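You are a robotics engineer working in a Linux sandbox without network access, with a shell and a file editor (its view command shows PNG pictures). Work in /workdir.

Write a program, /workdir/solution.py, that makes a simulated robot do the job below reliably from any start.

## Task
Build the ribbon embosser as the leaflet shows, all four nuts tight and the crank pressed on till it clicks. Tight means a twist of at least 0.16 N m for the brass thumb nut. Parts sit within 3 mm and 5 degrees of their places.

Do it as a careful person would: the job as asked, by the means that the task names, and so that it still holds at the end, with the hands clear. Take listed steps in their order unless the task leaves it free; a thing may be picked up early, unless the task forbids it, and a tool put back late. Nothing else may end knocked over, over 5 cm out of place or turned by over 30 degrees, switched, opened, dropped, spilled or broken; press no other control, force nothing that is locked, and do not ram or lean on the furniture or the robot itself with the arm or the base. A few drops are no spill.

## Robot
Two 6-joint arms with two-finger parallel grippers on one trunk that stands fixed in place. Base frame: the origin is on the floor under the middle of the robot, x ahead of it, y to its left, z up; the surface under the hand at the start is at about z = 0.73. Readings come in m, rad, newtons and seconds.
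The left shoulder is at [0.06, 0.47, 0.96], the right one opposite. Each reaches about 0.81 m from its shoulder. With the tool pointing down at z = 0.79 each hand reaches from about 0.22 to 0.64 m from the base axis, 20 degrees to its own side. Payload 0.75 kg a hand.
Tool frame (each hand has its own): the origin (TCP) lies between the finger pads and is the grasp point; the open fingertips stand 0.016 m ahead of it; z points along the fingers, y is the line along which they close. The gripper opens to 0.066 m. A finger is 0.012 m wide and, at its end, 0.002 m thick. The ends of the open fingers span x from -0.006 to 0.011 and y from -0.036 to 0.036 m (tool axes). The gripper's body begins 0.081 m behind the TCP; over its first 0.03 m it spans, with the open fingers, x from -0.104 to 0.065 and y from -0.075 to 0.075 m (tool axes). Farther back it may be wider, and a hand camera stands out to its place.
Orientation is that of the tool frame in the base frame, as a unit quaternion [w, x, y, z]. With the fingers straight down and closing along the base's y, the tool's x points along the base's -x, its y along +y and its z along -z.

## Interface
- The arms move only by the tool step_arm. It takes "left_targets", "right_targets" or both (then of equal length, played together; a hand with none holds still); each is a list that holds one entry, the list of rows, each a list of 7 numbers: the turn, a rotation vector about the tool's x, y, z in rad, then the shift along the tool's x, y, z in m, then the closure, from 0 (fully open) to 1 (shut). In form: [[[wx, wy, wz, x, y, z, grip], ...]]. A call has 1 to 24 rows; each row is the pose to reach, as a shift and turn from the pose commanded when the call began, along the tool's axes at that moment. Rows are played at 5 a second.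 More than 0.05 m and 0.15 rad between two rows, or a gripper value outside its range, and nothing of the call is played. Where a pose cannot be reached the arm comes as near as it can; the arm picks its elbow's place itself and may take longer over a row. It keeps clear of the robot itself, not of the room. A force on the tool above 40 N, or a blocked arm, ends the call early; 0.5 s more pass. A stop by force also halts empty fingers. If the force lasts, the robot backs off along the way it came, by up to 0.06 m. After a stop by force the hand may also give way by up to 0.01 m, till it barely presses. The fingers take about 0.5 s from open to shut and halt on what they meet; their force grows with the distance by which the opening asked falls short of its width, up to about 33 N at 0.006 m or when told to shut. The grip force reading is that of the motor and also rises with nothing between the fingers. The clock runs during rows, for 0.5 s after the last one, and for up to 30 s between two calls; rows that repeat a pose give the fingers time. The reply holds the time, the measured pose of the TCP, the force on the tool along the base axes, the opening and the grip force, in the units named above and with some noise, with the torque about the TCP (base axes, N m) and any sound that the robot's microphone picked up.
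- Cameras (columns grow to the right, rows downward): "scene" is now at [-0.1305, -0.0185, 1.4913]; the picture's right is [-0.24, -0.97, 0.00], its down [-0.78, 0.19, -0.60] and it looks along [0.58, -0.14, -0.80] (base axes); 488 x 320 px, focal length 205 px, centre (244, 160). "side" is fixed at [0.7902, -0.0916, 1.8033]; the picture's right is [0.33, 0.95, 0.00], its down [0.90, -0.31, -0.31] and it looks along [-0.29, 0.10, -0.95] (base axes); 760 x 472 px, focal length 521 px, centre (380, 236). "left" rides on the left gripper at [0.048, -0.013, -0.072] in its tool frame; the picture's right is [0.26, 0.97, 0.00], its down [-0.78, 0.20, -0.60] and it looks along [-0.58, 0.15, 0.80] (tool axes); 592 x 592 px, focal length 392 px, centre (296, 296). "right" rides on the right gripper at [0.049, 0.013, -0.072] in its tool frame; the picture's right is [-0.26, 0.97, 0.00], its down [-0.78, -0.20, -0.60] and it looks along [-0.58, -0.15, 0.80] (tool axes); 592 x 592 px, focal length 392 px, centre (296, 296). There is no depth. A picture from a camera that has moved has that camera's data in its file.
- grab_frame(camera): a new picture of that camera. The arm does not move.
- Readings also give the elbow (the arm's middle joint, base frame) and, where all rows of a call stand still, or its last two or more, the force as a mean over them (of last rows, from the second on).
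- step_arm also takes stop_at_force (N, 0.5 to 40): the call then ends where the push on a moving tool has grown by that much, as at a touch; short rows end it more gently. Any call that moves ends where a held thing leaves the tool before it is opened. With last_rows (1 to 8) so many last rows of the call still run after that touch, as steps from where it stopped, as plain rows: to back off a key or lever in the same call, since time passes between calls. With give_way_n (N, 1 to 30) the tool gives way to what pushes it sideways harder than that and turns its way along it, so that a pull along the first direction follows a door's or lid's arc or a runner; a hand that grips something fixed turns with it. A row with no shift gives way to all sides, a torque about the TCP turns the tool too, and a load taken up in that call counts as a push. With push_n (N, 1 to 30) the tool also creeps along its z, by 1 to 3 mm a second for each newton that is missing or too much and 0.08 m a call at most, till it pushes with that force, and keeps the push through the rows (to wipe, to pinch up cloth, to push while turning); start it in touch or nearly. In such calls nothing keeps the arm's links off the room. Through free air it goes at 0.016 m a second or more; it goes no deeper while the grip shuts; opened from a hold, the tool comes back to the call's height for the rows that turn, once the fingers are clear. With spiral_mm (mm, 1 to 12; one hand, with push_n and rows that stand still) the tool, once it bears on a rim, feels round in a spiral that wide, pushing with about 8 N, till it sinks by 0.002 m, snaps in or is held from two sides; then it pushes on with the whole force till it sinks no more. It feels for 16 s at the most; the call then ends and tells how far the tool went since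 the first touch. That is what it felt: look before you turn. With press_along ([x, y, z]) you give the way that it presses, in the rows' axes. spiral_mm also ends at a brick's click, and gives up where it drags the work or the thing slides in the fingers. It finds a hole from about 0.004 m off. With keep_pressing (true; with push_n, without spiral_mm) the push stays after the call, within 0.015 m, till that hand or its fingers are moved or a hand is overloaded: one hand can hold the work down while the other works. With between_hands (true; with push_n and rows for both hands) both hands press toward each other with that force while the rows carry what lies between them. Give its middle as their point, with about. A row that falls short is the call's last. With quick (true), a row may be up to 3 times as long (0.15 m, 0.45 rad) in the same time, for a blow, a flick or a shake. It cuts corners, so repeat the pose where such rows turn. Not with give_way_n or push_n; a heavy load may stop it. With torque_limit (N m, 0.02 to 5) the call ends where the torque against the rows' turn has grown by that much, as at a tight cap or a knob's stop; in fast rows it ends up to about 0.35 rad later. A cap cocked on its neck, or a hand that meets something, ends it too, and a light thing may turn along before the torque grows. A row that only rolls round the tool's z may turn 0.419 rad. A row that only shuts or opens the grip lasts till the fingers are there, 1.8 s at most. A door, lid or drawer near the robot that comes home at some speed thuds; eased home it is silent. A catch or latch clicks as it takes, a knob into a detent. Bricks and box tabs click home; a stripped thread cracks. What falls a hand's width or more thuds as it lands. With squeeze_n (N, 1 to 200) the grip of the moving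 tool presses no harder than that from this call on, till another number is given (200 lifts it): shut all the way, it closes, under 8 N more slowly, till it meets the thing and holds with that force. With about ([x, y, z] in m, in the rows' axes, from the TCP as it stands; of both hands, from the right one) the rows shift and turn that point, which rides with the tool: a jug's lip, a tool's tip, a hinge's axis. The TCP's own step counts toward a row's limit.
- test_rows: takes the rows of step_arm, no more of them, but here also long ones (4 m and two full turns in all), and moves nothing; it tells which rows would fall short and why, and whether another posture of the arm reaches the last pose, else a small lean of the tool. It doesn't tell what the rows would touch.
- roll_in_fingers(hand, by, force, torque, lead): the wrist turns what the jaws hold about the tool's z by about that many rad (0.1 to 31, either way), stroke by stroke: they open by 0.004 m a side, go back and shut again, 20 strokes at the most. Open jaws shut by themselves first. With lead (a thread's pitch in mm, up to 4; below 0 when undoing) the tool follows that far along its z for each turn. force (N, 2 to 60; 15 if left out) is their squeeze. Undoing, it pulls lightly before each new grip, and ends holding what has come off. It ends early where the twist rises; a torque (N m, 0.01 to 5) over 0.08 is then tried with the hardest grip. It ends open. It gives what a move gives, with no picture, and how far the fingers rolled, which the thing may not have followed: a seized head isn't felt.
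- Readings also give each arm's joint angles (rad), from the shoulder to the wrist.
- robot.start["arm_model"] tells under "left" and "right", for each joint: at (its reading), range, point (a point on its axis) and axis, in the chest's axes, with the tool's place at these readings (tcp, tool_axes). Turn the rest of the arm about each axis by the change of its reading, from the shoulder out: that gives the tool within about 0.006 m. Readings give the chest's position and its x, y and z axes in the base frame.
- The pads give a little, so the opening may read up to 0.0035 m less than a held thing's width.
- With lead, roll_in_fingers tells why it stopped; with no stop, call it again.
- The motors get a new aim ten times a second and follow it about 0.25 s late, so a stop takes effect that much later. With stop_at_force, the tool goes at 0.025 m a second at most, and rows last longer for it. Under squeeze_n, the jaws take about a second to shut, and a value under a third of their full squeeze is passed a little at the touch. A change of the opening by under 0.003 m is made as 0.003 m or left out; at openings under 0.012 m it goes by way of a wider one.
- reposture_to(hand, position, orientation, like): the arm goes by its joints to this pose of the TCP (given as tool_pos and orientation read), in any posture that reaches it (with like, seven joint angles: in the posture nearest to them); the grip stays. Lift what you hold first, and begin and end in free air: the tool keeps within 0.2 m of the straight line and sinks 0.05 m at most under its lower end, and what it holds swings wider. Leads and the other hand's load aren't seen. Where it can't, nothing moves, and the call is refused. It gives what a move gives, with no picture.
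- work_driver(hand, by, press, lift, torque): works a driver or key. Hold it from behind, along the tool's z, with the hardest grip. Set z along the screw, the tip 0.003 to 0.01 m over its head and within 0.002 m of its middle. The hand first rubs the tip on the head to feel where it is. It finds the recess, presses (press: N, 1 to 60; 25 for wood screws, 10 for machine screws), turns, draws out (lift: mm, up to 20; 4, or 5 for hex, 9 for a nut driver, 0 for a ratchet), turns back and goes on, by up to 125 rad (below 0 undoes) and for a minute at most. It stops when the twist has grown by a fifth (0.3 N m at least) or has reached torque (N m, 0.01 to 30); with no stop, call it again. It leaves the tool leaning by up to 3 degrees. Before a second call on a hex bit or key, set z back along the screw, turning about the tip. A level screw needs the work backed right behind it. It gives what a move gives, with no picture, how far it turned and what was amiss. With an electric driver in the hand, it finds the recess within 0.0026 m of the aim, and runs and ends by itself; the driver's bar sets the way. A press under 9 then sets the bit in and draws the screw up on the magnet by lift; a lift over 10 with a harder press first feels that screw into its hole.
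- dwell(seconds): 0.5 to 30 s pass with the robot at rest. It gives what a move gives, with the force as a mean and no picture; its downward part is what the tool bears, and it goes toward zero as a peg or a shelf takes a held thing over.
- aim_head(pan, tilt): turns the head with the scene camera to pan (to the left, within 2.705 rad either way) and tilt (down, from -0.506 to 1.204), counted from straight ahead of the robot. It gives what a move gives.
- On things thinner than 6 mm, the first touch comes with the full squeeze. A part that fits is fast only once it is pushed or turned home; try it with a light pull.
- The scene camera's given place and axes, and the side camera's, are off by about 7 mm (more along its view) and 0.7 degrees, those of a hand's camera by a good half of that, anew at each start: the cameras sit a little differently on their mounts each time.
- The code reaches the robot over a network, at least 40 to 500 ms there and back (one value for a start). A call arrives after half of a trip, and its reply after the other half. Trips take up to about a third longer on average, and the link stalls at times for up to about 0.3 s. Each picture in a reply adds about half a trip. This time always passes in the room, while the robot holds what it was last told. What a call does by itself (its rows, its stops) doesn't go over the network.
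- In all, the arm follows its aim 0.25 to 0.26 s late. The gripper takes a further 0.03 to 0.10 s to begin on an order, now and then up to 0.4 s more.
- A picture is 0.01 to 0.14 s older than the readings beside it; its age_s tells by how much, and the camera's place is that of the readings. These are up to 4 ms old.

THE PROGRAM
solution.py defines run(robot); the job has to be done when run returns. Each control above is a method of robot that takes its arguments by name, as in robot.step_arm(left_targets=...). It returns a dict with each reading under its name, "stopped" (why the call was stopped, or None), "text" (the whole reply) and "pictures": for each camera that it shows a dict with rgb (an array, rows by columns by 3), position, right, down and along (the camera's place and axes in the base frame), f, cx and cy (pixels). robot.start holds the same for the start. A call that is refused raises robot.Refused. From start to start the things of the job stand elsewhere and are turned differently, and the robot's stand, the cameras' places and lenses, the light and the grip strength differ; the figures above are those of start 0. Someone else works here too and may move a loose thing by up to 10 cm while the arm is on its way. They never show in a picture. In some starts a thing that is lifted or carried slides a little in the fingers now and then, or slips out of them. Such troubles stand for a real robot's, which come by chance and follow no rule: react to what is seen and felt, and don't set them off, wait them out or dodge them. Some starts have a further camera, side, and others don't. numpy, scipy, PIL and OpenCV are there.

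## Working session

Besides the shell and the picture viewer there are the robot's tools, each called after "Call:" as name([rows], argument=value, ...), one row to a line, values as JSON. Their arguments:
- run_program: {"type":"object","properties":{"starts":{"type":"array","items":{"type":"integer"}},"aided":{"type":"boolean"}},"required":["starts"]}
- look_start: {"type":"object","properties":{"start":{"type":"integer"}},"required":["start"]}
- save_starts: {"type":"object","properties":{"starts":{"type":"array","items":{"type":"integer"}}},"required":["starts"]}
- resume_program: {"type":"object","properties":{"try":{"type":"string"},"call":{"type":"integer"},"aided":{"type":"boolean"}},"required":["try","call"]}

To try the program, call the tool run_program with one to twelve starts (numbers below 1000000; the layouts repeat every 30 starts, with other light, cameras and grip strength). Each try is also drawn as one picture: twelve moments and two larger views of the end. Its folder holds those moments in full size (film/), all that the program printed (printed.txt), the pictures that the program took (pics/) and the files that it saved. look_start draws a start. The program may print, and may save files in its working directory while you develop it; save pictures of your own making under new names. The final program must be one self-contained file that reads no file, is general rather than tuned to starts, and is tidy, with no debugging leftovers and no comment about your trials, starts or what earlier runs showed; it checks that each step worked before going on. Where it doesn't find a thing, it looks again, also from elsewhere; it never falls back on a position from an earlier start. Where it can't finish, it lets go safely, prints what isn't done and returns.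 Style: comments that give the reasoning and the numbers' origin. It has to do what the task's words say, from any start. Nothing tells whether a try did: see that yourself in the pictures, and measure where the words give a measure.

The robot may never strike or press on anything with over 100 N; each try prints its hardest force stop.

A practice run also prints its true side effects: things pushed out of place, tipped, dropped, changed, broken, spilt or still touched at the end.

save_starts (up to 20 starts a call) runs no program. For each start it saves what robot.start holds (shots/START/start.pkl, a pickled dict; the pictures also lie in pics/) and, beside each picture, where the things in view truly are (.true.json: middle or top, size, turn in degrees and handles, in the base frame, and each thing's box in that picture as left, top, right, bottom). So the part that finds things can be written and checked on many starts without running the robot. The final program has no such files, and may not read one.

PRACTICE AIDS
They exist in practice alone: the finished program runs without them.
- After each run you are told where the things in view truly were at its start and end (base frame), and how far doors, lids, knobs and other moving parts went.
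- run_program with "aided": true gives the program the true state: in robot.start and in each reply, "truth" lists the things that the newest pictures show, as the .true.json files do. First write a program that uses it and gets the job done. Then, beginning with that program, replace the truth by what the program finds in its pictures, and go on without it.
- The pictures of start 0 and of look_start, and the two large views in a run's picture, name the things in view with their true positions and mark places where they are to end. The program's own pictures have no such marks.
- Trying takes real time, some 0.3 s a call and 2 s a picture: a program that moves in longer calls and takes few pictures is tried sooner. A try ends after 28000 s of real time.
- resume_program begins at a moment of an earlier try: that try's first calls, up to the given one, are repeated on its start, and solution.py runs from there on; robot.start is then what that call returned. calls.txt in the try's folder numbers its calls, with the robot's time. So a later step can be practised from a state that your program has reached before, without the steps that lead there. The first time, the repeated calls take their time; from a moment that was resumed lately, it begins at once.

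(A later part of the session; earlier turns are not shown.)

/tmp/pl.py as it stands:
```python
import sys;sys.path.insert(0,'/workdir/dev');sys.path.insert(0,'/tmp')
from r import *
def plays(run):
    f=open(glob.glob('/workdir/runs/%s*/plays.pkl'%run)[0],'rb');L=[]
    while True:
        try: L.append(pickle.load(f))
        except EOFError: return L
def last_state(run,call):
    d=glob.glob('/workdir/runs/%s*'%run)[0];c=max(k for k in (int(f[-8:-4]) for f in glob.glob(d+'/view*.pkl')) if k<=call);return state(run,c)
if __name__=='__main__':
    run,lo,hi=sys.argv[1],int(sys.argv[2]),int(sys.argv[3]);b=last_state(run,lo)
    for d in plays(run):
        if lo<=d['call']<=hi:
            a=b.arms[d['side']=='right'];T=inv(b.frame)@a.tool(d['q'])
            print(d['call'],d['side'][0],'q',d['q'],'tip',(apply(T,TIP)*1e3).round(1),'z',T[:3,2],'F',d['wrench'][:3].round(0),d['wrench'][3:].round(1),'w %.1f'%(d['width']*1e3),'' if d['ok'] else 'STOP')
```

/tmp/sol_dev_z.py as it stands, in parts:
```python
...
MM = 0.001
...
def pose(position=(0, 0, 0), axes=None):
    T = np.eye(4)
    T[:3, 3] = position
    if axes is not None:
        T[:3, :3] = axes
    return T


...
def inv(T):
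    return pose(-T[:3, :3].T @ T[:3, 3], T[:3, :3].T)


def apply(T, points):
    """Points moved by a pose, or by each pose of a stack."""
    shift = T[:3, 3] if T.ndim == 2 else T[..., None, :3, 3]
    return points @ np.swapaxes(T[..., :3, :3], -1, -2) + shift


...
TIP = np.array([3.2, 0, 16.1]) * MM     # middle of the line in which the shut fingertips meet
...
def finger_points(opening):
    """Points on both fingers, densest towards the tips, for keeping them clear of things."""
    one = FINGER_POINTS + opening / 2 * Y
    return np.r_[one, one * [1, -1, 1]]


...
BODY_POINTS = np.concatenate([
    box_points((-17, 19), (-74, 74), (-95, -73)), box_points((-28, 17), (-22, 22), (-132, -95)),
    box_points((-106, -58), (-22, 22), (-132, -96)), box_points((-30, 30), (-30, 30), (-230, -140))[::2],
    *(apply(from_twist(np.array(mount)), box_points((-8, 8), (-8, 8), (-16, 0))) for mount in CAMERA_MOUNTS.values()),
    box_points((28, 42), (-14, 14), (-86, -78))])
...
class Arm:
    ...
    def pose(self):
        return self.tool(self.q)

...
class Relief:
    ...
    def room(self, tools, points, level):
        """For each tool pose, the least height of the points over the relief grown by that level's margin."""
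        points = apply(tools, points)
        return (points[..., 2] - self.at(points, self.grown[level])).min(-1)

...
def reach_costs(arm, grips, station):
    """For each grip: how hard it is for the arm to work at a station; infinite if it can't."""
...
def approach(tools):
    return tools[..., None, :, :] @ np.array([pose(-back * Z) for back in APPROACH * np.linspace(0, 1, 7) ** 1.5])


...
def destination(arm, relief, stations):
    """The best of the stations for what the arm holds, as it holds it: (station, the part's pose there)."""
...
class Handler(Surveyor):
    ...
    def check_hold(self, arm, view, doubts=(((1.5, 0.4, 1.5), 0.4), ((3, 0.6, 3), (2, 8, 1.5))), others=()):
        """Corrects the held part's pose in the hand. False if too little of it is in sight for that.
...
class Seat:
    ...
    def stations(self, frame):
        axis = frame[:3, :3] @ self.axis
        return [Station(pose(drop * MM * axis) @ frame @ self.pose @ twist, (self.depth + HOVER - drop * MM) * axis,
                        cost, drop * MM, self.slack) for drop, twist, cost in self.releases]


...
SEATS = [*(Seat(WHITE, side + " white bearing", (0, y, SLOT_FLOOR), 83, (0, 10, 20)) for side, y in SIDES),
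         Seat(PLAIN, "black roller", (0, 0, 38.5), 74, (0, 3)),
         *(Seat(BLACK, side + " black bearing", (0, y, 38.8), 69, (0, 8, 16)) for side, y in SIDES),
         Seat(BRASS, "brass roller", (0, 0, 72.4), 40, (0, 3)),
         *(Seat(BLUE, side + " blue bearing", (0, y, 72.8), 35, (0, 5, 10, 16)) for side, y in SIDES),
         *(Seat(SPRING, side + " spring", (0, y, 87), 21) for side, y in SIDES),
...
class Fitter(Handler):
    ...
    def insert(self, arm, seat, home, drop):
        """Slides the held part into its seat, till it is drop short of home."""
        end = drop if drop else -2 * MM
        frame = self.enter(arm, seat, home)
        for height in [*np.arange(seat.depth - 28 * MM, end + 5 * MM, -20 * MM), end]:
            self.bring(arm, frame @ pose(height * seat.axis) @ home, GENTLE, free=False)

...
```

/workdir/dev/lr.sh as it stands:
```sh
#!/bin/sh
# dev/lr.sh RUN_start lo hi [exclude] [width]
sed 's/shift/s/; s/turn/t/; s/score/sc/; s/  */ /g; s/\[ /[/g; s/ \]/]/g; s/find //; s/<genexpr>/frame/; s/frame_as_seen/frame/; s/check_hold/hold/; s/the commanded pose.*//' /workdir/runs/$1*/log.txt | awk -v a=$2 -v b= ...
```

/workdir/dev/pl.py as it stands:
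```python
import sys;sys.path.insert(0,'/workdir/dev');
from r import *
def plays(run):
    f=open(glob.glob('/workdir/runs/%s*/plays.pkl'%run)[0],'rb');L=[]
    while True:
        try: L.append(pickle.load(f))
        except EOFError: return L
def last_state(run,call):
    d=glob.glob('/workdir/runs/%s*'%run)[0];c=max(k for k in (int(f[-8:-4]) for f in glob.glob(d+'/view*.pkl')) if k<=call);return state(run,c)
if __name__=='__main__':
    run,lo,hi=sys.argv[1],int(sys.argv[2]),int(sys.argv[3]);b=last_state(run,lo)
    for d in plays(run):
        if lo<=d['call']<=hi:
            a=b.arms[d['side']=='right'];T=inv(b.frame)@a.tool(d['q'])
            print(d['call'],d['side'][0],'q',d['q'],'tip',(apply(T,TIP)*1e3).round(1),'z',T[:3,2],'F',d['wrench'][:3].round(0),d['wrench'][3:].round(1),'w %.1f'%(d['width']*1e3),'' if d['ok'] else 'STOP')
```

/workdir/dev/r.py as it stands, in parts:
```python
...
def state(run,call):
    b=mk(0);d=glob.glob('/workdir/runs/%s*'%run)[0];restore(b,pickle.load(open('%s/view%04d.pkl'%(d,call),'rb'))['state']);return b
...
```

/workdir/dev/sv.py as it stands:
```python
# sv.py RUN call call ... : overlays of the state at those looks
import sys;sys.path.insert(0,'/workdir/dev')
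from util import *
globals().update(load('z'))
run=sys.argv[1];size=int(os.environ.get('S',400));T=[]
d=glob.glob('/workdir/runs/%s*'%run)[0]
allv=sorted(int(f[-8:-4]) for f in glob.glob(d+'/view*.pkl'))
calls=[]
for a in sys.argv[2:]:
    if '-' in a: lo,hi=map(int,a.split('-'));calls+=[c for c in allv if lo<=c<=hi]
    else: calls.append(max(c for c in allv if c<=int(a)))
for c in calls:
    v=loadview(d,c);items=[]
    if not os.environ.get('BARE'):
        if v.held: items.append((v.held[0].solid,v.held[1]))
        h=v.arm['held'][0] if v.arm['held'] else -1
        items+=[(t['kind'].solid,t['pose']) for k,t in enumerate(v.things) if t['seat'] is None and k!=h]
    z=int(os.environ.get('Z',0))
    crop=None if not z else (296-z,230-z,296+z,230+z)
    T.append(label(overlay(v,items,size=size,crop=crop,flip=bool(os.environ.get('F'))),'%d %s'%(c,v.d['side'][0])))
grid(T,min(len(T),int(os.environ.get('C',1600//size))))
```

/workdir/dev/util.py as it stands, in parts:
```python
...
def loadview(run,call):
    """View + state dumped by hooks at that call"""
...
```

```bash
cd /workdir; export OMP_NUM_THREADS=1; dev/lr.sh 031_start320 75 125 "frame " ; python3 dev/pl.py 031_start320 92 100; S=400 C=4 Z=170 python3 dev/sv.py 031_start320 88-100
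```

```text
75 refit sc 0.81 n 209 s [-0.18 0.3 0.45] t [-0.03 0.02 0.76]
77 refit sc 0.83 n 250 s [0.05 0.07 0.11] t [-0. -0. -0.01]
80 grip width 22.7 force 30.3 miss [0.82 -1.38 0.25] lean 49
82 hold sc 0.89 n 160 s [0.6 1.49 -0.36] t [-0.05 0.03 0.07]
82 hold sc 0.91 n 160 s [0.68 1.6 -0.34] t [-0.09 0.06 0.42]
84 FETCHED goal 0 drop 0.0 q [-1. 1. 1.12 1.07 0.82 -1.72]
85 hold sc 0.81 n 153 s [-0.03 0.02 -0.04] t [-0.04 0.01 0.03]
85 hold sc 0.81 n 153 s [-0.02 0.07 -0.05] t [-0.13 0.07 0.23]
87 hold sc 0.83 n 153 s [-0. 0.01 0.01] t [-0.03 -0.01 0.04]
87 hold sc 0.84 n 153 s [0.05 0.11 -0.] t [-0.04 -0.02 0.4]
90 bring [0.99 61.9 106.86] miss [-0.83 1.26 -3.05] [0.8 -0.7 3.6]
91 press [0. -0. -2.5] tip [3.22 62.03 114.13] w 22.7 [0.9 -1.3 4.4] [0.09 0.07 0.16]
92 press [0. -0. -5.] tip [3.03 62.23 113.64] w 22.7 [-0.7 1.8 9.2] [-0.03 -0.06 -0.08]
93 bring [-0.35 61.91 119.48] miss [0.5 1.25 -0.16] [2. -3.3 -6.6]
94 hold sc 0.82 n 153 s [0.03 0.02 -0.01] t [0. -0.01 0.06]
94 hold sc 0.83 n 153 s [0.08 0.08 -0.01] t [0.03 -0.03 0.32]
98 bring [0.55 62.51 104.41] miss [-0.41 0.46 -0.51] [-0.3 -2.4 5.1]
99 bring [1.69 61.67 103.53] miss [-1.52 1.27 -23.13] [-15.9 13. 23.]
100 TROUBLE the left arm: stopped in row 14 (left hand): the force on the tool passed its limit at 44 N (the readings are from aft
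101 bring [4.45 58.88 133.5] miss [-3.4 2.8 -11.61] [0.3 -1.2 -7.3]
102 grip width 22.7 force 29.8 miss [11.74 2.92 4.54] lean 53
113 SURVEY 19 [('bridge ', -137, 206, 3, 7), ('white l', -202, 186, 8, 3)]
113 PLAN white lower bearing [-202.49 186.13 8.09] left grip 8 goal 0
115 refit sc 0.86 n 254 s [-0.44 0.02 -1.94] t [0.03 0.03 0.02]
117 refit sc 0.82 n 268 s [-0.18 -0.28 -0.37] t [0. -0. 0.07]
120 grip width 22.7 force 30.0 miss [1.28 -2.09 -0.06] lean 40
122 hold sc 0.82 n 177 s [0.51 1.34 -0.57] t [0.08 0.14 -0.08]
122 hold sc 0.85 n 177 s [0.49 1.49 -0.52] t [0.25 0.5 -0.37]
124 FETCHED goal 0 drop 0.0 q [-0.96 1.01 1.02 0.77 0.85 -1.43]
125 hold sc 0.82 n 172 s [-0.25 -0.02 0.06] t [-0.12 0.02 0.]
125 hold sc 0.85 n 171 s [-0.35 -0.04 0.09] t [-0.38 0.08 -0.1]
92 l q [-1.    0.85  1.13  0.97  0.89 -1.57] tip [  3.   62.2 113.6] z [ 0.77 -0.   -0.64] F [-1.  2.  9.] [-0.  -0.1 -0.1] w 22.7 
93 l q [-1.    0.83  1.12  0.94  0.9  -1.52] tip [  1.4  61.6 127.3] z [ 0.76 -0.01 -0.65] F [ 2. -3. -7.] [-0.2 -0.1 -0.2] w 22.7 
95 l q [-1.    0.83  1.13  0.96  0.89 -1.55] tip [  2.   60.4 123.4] z [ 0.77 -0.01 -0.64] F [ 1. -2.  3.] [0.2 0.  0.2] w 22.7 
96 l q [-1.    0.84  1.13  0.96  0.9  -1.54] tip [  1.5  62.  119.4] z [ 0.76 -0.   -0.64] F [ 0. -2.  2.] [-0.2  0.1 -0.1] w 22.7 
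97 l q [-1.    0.84  1.13  0.96  0.9  -1.53] tip [  1.6  62.9 119.1] z [ 0.76  0.   -0.64] F [-2.  3.  1.] [-0.1 -0.1 -0.3] w 22.7 
98 l q [-1.    0.85  1.13  0.97  0.88 -1.56] tip [  2.3  62.2 112.3] z [ 0.76 -0.01 -0.64] F [-0. -2.  5.] [0.1 0.1 0.3] w 22.7 
99 l q [-1.01  0.86  1.14  1.01  0.88 -1.6 ] tip [  3.2  61.4 111.5] z [ 0.78 -0.   -0.62] F [-16.  13.  23.] [0.3 0.  0.2] w 22.7 
100 l q [-1.01  0.86  1.15  1.05  0.89 -1.63] tip [  2.4  61.4 111.6] z [ 0.79  0.   -0.61] F [-3.  2.  0.] [-0.1 -0.  -0.2] w 22.7 STOP
```

View /tmp/a.png

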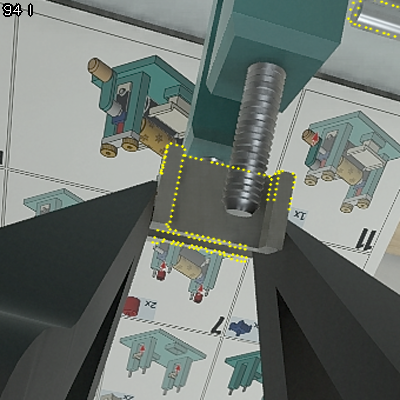

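```bash
cd /workdir; export OMP_NUM_THREADS=1; dev/lr.sh 031_start302 300 376 "frame " ; dev/lr.sh 031_start327 435 447 "frame "; dev/lr.sh 031_start306 355 365;  dev/lr.sh 031_start306 420 434;dev/lr.sh 031_start306 758 769; dev/lr.sh 031_start326 350 361
```

```text
301 hold sc 0.77 n 201 s [-0.38 0.26 -0.01] t [-0.04 -0.06 0.04]
301 hold sc 0.76 n 203 s [-0.39 0.27 -0.1] t [-0.17 -0.26 0.08]
302 FETCHED goal 1 drop 5.0 q [0.77 0.93 0.82 -0.07 1.24 -2.36]
303 hold sc 0.66 n 202 s [-0.01 0.02 -0.02] t [0.01 -0.04 0.01]
303 hold sc 0.68 n 203 s [0.02 0.02 -0.05] t [-0.01 -0.36 -0.]
305 hold sc 0.69 n 202 s [0. 0. -0.04] t [0.01 -0.04 0.03]
305 hold sc 0.70 n 202 s [0.01 0. -0.05] t [0. -0.18 0.06]
310 bring [-1.26 -61.94 99.96] miss [1.2 0.7 3.52] [-7.6 -6.5 0.5]
311 bring [-0.76 -60.96 80.1] miss [0.7 -0.25 -2.11] [3.3 2.5 4.6]
314 HOME? 0.70 n 161 [-0.56 -0.3 0.12] [0.78 0. 0.12]
314 DONE right blue bearing t 677
314 SAVED job 314
314 PLAN red spring [-93.64 269.77 8.34] left grip 3 goal 0
318 refit sc 0.81 n 123 s [-1.19 0.3 0.37] t [-0.03 0.03 -0.16]
320 refit sc 0.82 n 124 s [0.03 -0.02 0.26] t [0.01 -0.01 -0.01]
324 grip width 15.3 force 29.0 miss [0.84 -0.53 -0.55] lean 20
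326 hold sc 0.76 n 99 s [0.14 0.07 0.31] t [0.07 -0.04 0.]
326 hold sc 0.77 n 98 s [0.13 0.06 0.46] t [0.28 -0.13 -0.03]
326 TROUBLE the red spring sits too far askew in the fingers
327 grip width 15.3 force 29.1 miss [-0.24 -1.43 -2.48] lean 20
335 SURVEY 19 [('red spr', -96, 271, 9, 9)]
335 PLAN red spring [-95.85 271.02 9.03] left grip 32 goal 0
337 refit sc 0.78 n 122 s [-0.91 0.05 0.] t [-0.01 0.08 0.08]
339 refit sc 0.79 n 126 s [0.14 -0.02 0.02] t [-0.02 -0.01 0.04]
343 grip width 15.8 force 29.1 miss [-0.63 -0.48 0.29] lean 20
345 hold sc 0.80 n 96 s [-0.08 0.14 0.7] t [-0.06 0.01 0.]
345 hold sc 0.81 n 96 s [-0.08 0.11 0.77] t [-0.19 0.08 -0.]
345 TROUBLE the red spring sits too far askew in the fingers
346 grip width 15.8 force 28.1 miss [-1.13 0.26 0.75] lean 20
355 SURVEY 19 [('red spr', -97, 270, 9, 8)]
355 PLAN red spring [38.74 309.24 7.65] left grip 3 goal 0
357 refit sc 0.78 n 116 s [-1.81 0.38 0.56] t [-0.02 0.14 -0.12]
359 refit sc 0.83 n 124 s [0.02 0.2 0.29] t [-0.01 -0. 0.05]
363 grip width 15.6 force 28.5 miss [0.98 0.59 -1.45] lean 20
365 hold sc 0.78 n 100 s [0.1 0.28 0.8] t [0.05 -0. 0.]
365 hold sc 0.79 n 100 s [0.11 0.24 1.07] t [0.25 -0.08 0.04]
365 TROUBLE the red spring sits too far askew in the fingers
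366 grip width 15.6 force 29.0 miss [1.79 -1.06 -3.27] lean 20
374 SURVEY 19 [('red spr', 37, 310, 9, 8)]
374 PLAN red spring [36.93 309.76 9.09] left grip 32 goal 0
376 refit sc 0.07 n 118 s [-0.97 2.2 -0.14] t [-0.01 -0. -0.07]
376 TROUBLE the red spring is no longer where it was
376 TROUBLE the left spring can't be fitted
376 FAILED left spring
437 HOME? 0.77 n 120 [-0.72 0.14 0.02] [-0.47 -0.74 -0.04]
437 DONE left spring t 995
437 SAVED job 437
437 PLAN red spring [-147.37 265.31 6.83] right grip 9 goal 0
439 refit sc 0.81 n 120 s [0.2 1.4 0.41] t [0.11 0.02 0.76]
441 refit sc 0.76 n 134 s [0.13 -0.04 0.02] t [0.01 0. -0.08]
444 grip width 15.1 force 33.5 miss [-0.58 -0.26 -0.43] lean 41
446 hold sc 0.66 n 93 s [0.14 -0.39 0.47] t [0.02 0.01 0.08]
446 hold sc 0.69 n 93 s [0.14 -0.45 0.5] t [0.12 0.25 0.69]
446 TROUBLE the red spring sits too far askew in the fingers
447 grip width 15.1 force 33.1 miss [-2.98 -3.99 -1.41] lean 40
355 frame sc 0.46 n 1298 s [0.02 0.11 0.07] t [0.03 -0.02 0.]
355 HOME? 0.64 n 104 [-1.83 1.66 1.5] [0.69 -3.05 0.16]
355 DONE left spring t 670
355 SAVED job 355
355 PLAN red spring [19.85 343.93 -3.22] left grip 13 goal 0
357 refit sc 0.72 n 109 s [-0.8 -0.18 -0.5] t [-0.15 0.02 -0.1]
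359 refit sc 0.72 n 133 s [-0.27 -0.3 0.16] t [-0.02 0. -0.]
362 grip width 15.2 force 25.6 miss [-0.04 0.45 -1.37] lean 21
364 hold sc 0.46 n 97 s [0.07 -0.62 0.38] t [-0.15 0.02 0.16]
364 hold sc 0.61 n 95 s [0.02 -1.25 -0.21] t [-2.09 0. 1.32]
364 TROUBLE the red spring sits too far askew in the fingers
365 grip width 15.2 force 26.0 miss [0.93 1.9 -2.16] lean 21
420 grip width 14.8 force 26.2 miss [0.85 -1.53 -1.2] lean 40
424 SAVED job 424
424 PLAN bridge bar [-125.84 -299.52 4.5] right grip 7 goal 0
426 refit sc 0.59 n 295 s [1.82 0.88 -0.81] t [0.09 0.36 0.06]
428 refit sc 0.52 n 311 s [-0.06 0.55 -0.07] t [0.02 -0.03 -0.08]
431 grip width 16.8 force 26.3 miss [-0.14 0.25 0.24] lean 40
433 hold sc 0.45 n 216 s [-0.05 -1.26 0.15] t [0.06 -0.28 -0.24]
433 hold sc 0.61 n 229 s [-0.74 -1.52 -0.71] t [3.63 3.5 -0.23]
433 TROUBLE the bridge bar sits too far askew in the fingers
434 grip width 16.8 force 25.6 miss [-0.61 0.74 -0.72] lean 40
760 refit sc 0.45 n 120 s [0.91 0.91 -7.61] t [-0.9 0.08 1.85]
762 refit sc 0.41 n 143 s [-0.68 -0.29 0.45] t [0.13 0. 0.92]
766 grip width 22.6 force 25.9 miss [-0.58 0.27 -0.37] lean 8
768 hold sc 0.40 n 102 s [0.54 1.14 5.08] t [-0.06 0. 0.07]
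768 hold sc 0.49 n 100 s [0.82 1.42 6.34] t [-3.11 0.35 0.1]
768 TROUBLE the thumb nut sits too far askew in the fingers
769 grip width 22.6 force 26.1 miss [0.36 1.85 -1.26] lean 8
353 refit sc 0.68 n 275 s [-1.13 -1.18 -0.74] t [-0.02 0.3 -0.15]
355 refit sc 0.68 n 308 s [-0.25 0.23 -0.52] t [0.01 0.04 -0.06]
358 grip width 16.8 force 33.4 miss [-0.39 0.45 -0.2] lean 40
360 hold sc 0.55 n 222 s [-0.23 -0.27 0.32] t [0.03 0.22 -0.16]
360 hold sc 0.68 n 221 s [-0.25 -0.37 -0.22] t [1.66 1.8 -0.3]
360 TROUBLE the bridge bar sits too far askew in the fingers
361 grip width 16.8 force 33.0 miss [-0.46 -0.06 -0.88] lean 40
```

```bash
cd /workdir; export OMP_NUM_THREADS=1; cat > /tmp/d.py <<'E'
import sys;sys.path.insert(0,'/workdir/dev')
from pl import *
def go(run,call,si):
    b=state(run,call);v=loadview(run,call);a=b.arms[v.d['side']=='right'];k=a.held[0].kind
    relief=b.relief();st=SEATS[si].stations(b.frame)[0]
    print(run,call,k.name,'width',a.width,'before check:',destination(a,relief,SEATS[si].stations(b.frame))[0] is not None)
    b.check_hold(a,v)
    print(' part in hand',(apply(a.held[1],k.middle)-TIP)*1e3)
    grips=k.symmetries@inv(a.held[1]);c=reach_costs(a,grips,st)
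    for j in np.where(c<np.inf)[0]:
        T=st.pose@grips[j];loaded=np.array([pose(s*st.way) for s in np.linspace(0,1,8)**1.5])@T
        print('  ',j,'%.2f'%c[j],'z',T[:3,2],'y',T[:3,1],'tip',apply(inv(b.frame)@T,TIP)*1e3,'room',np.array([relief.room(approach(T),finger_points(a.width+7*MM),0).min(),relief.room(loaded,finger_points(a.width+3*MM),0).min(),relief.room(approach(T),BODY_POINTS,1).min(),relief.room(loaded,BODY_POINTS,1).min()])*1e3)
go('031_start302',326,8);go('031_start327',446,9);go('031_start326',360,10);go('031_start306',433,10)
E
python3 /tmp/d.py
```

```text
031_start302 326 red spring width 0.0153 before check: False
 part in hand [-0.43  0.01  0.39]
   6 0.44 z [-0.09 -0.33 -0.94] y [-0.96  0.27 -0.  ] tip [-0.06 61.74 97.41] room [-17.79 -17.79  58.19  58.19]
   8 0.05 z [-0.01 -0.35 -0.94] y [-1.    0.02 -0.  ] tip [ 0.01 61.73 97.41] room [-16.23 -12.92  61.94  61.94]
   10 0.05 z [ 0.08 -0.33 -0.94] y [-0.97 -0.24 -0.  ] tip [ 0.08 61.74 97.41] room [-17.81 -17.81  58.17  58.17]
   12 0.05 z [ 0.17 -0.3  -0.94] y [-0.87 -0.49 -0.  ] tip [ 0.14 61.77 97.41] room [-29.66 -26.83  50.36  50.36]
   14 0.85 z [ 0.24 -0.25 -0.94] y [-0.72 -0.7  -0.  ] tip [ 0.19 61.82 97.41] room [-26.12 -26.83  46.2   46.2 ]
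   16 1.01 z [ 0.3  -0.18 -0.94] y [-0.51 -0.86 -0.  ] tip [ 0.23 61.87 97.41] room [-20.44 -17.91  46.19  46.19]
   18 0.05 z [ 0.33 -0.09 -0.94] y [-0.27 -0.96 -0.  ] tip [ 0.26 61.94 97.41] room [-7.44 -7.45 46.2  46.2 ]
   20 0.05 z [ 0.35 -0.   -0.94] y [-0.02 -1.   -0.  ] tip [ 0.27 62.01 97.41] room [ 8.37 -7.46 46.19 46.19]
   22 0.20 z [ 0.34  0.09 -0.94] y [ 0.24 -0.97 -0.  ] tip [ 0.26 62.08 97.41] room [-7.42 -7.42 46.2  46.2 ]
031_start327 446 red spring width 0.0151 before check: False
 part in hand [-3.14 -0.15  1.13]
   14 0.52 z [ 0.39 -0.66 -0.64] y [-0.86 -0.5  -0.  ] tip [  0.44 -63.07 100.04] room [-32.8  -21.14  15.04  19.7 ]
   16 0.29 z [ 0.54 -0.54 -0.64] y [-0.71 -0.71 -0.  ] tip [  0.7  -62.92 100.04] room [-31.53 -31.53  19.44  19.71]
   18 0.29 z [ 0.67 -0.38 -0.64] y [-0.5  -0.87 -0.  ] tip [  0.92 -62.71 100.04] room [-30.25 -30.25  60.32  60.32]
   20 0.29 z [ 0.74 -0.2  -0.64] y [-0.26 -0.97 -0.  ] tip [  1.07 -62.45 100.04] room [-8.97 -9.99 58.81 58.81]
   22 0.29 z [ 0.77  0.   -0.64] y [ 0. -1. -0.] tip [  1.15 -62.15 100.04] room [ 9.15 -9.99 58.81 58.81]
   24 0.85 z [ 0.74  0.2  -0.64] y [ 0.26 -0.97 -0.  ] tip [  1.15 -61.85 100.04] room [-9.99 -9.99 59.36 59.36]
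   28 0.53 z [ 0.54  0.54 -0.64] y [ 0.71 -0.71  0.  ] tip [  0.92 -61.3  100.04] room [-31.55 -31.55  81.08  81.08]
   30 0.29 z [ 0.38  0.67 -0.64] y [ 0.87 -0.5   0.  ] tip [  0.71 -61.08 100.04] room [-32.82 -21.16  83.54  83.54]
   32 0.29 z [ 0.2   0.74 -0.64] y [ 0.97 -0.26  0.  ] tip [  0.45 -60.93 100.04] room [-17.22 -12.15  63.28  63.28]
   34 0.29 z [-0.    0.77 -0.64] y [1. 0. 0.] tip [  0.15 -60.85 100.04] room [-12.15 -12.15  62.76  62.76]
   36 0.29 z [-0.2   0.74 -0.64] y [0.97 0.26 0.  ] tip [ -0.15 -60.85 100.04] room [-15.06 -12.14  37.85  43.14]
031_start326 360 bridge bar width 0.0168 before check: True
 part in hand [-0.8  -0.4  -0.05]
031_start306 433 bridge bar width 0.0168 before check: True
 part in hand [-1.62 -0.79  0.3 ]
```

```bash
cd /workdir; export OMP_NUM_THREADS=1; dev/lr.sh 031_start302 376 392 "frame "; dev/lr.sh 031_start300 375 445 "frame |hold"; S=400 C=4 python3 dev/sv.py 031_start302 374 376 379; cp /tmp/a.png /tmp/b.png;  S=400 C=4 Z=170 python3 dev/sv.py 031_start300 388-406
```

```text
376 refit sc 0.07 n 118 s [-0.97 2.2 -0.14] t [-0.01 -0. -0.07]
376 TROUBLE the red spring is no longer where it was
376 TROUBLE the left spring can't be fitted
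376 FAILED left spring
377 SAVED job 377
377 PLAN red spring [36.93 309.76 9.09] left grip 0 [-155. -14. -0.6]
379 refit sc 0.08 n 118 s [10.5 0.4 1.18] t [0. 0.07 0.34]
379 TROUBLE the red spring is no longer where it was
384 SURVEY 19 [('red spr', 39, 247, 8, 9)]
384 PLAN red spring [39.26 247.13 8.35] left grip 0 [-155. -14. -0.6]
387 refit sc 0.78 n 127 s [-0.85 0.25 0.19] t [0.07 -0.13 0.39]
389 refit sc 0.78 n 133 s [-0.29 0.09 0.01] t [0.01 -0.02 0.02]
392 grip width 15.5 force 29.1 miss [-1.09 -0.65 0.6] lean 1
378 refit sc 0.82 n 130 s [-0.06 0.38 0.67] t [-0.02 -0.09 0.62]
380 refit sc 0.82 n 133 s [-0.14 0.13 0.11] t [0.01 -0.02 0.]
383 grip width 15.6 force 26.3 miss [0.39 0.13 -0.24] lean 30
387 FETCHED goal 0 drop 0.0 q [0.83 0.9 0.94 -0.51 0.97 -2.15]
392 bring [0.3 -61.85 97.83] miss [-0.1 -0.48 -1.83] [2.1 1.3 3.7]
393 press [0. -0. -4.] tip [-1.44 -62.03 106.95] w 15.6 [6.4 7.1 6.3] [-0.08 0.2 -0.21]
394 press [0. -0. -8.] tip [-2.23 -62.36 105.51] w 15.6 [2. 2.8 12.] [-0.05 0.14 -0.12]
395 press [0. -0. -11.] tip [-1.92 -62.28 104.51] w 15.6 [5.2 5.6 16.] [-0.11 0.03 -0.16]
396 press [0. -0. -14.] tip [-1.67 -62.18 104.18] w 15.6 [-6.7 -10. 18.1] [0.35 -0.4 0.19]
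397 press [0.1 -0. -17.] tip [-1.65 -62.18 103.9] w 15.6 [-0.2 -0.7 23.2] [0.32 -0.08 0.02]
398 press [0.1 -0. -20.] tip [-1.55 -62.29 103.8] w 15.6 [-0.6 -2.7 24.7] [0.53 -0.28 0.22]
399 press [0.1 -0. -23.] tip [-1.48 -62.31 103.64] w 15.6 [13.6 15.4 31.1] [0.16 0.1 -0.22]
400 TROUBLE the right arm: stopped in row 4 (right hand): the force on the tool passed its limit at 40 N (the readings are from af
401 bring [3.06 -59.15 135.52] miss [-4.53 -2.83 -13.54] [2.1 1.7 -7.2]
402 grip width 15.6 force 26.2 miss [-10.67 2.83 10.09] lean 31
416 SURVEY 19 [('thumb n', -159, -268, 4, 10), ('thumb n', -203, -278, 4, 11), ('red spr', -194, -193, 12, 6)]
416 PLAN red spring [-194.34 -193.19 11.99] right grip 5 goal 0
418 refit sc 0.28 n 132 s [-6.11 -0.8 4.85] t [0.03 0.1 2.82]
420 refit sc 0.28 n 131 s [1.29 0.03 0.72] t [0.02 0. 0.01]
423 grip width 15.6 force 25.7 miss [0.28 -0.24 -0.26] lean 29
427 FETCHED goal 0 drop 0.0 q [0.84 0.89 0.99 -0.58 0.9 -2.09]
432 bring [6.19 -57.58 121.17] miss [-6.03 -4.85 -25.2] [-3.4 -2.1 22.3]
433 press [0. -0. -4.] tip [3.09 -61.51 127.71] w 15.6 [-0.3 -3.1 10.8] [0.32 -0.44 0.24]
434 press [0. -0. -8.] tip [2.4 -62.29 127.43] w 15.6 [11.6 12.1 20.8] [-0.02 -0.03 -0.12]
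435 press [0. -0. -11.] tip [1.87 -62.83 127.12] w 15.6 [3.3 1.4 22.2] [0.54 -0.15 0.19]
436 press [0. -0. -14.] tip [-5.59 -63.24 113.49] w 14.8 [-0.4 0.8 19.] [0. -0.15 -0.01]
437 press [0.1 -0. -17.] tip [-4.91 -63.01 112.11] w 15.2 [-9. -7.9 33.3] [0.6 -0.38 0.21]
438 press [0.1 -0. -20.] tip [-4.88 -62.81 112.13] w 14.8 [-7.8 -6.5 34.4] [0.34 -0.32 -0.01]
439 TROUBLE the right arm: stopped in row 4 (right hand): the force on the tool passed its limit at 40 N (the readings are from af
440 bring [-6.94 -62.31 127.24] miss [-0.08 -0.09 -5.24] [8.8 9.4 -4.1]
441 grip width 14.8 force 25.8 miss [-2.97 0.03 4.91] lean 31
```

View /tmp/a.png

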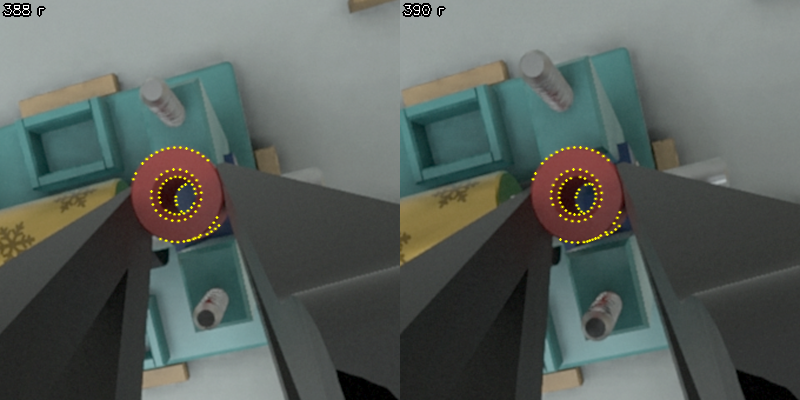

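```bash
cd /workdir && wc -l src/*.py
```

```text
    85 src/a_base.py
   146 src/b_solid.py
   216 src/c_view.py
    63 src/d_hand.py
   183 src/e_kit.py
   212 src/f_arm.py
    65 src/g_room.py
   239 src/h_bench.py
   152 src/i_plan.py
   274 src/j_survey.py
   135 src/k_handling.py
   210 src/l_seats.py
   110 src/m_nuts.py
    80 src/n_crank.py
    99 src/z_run.py
  2269 total
```

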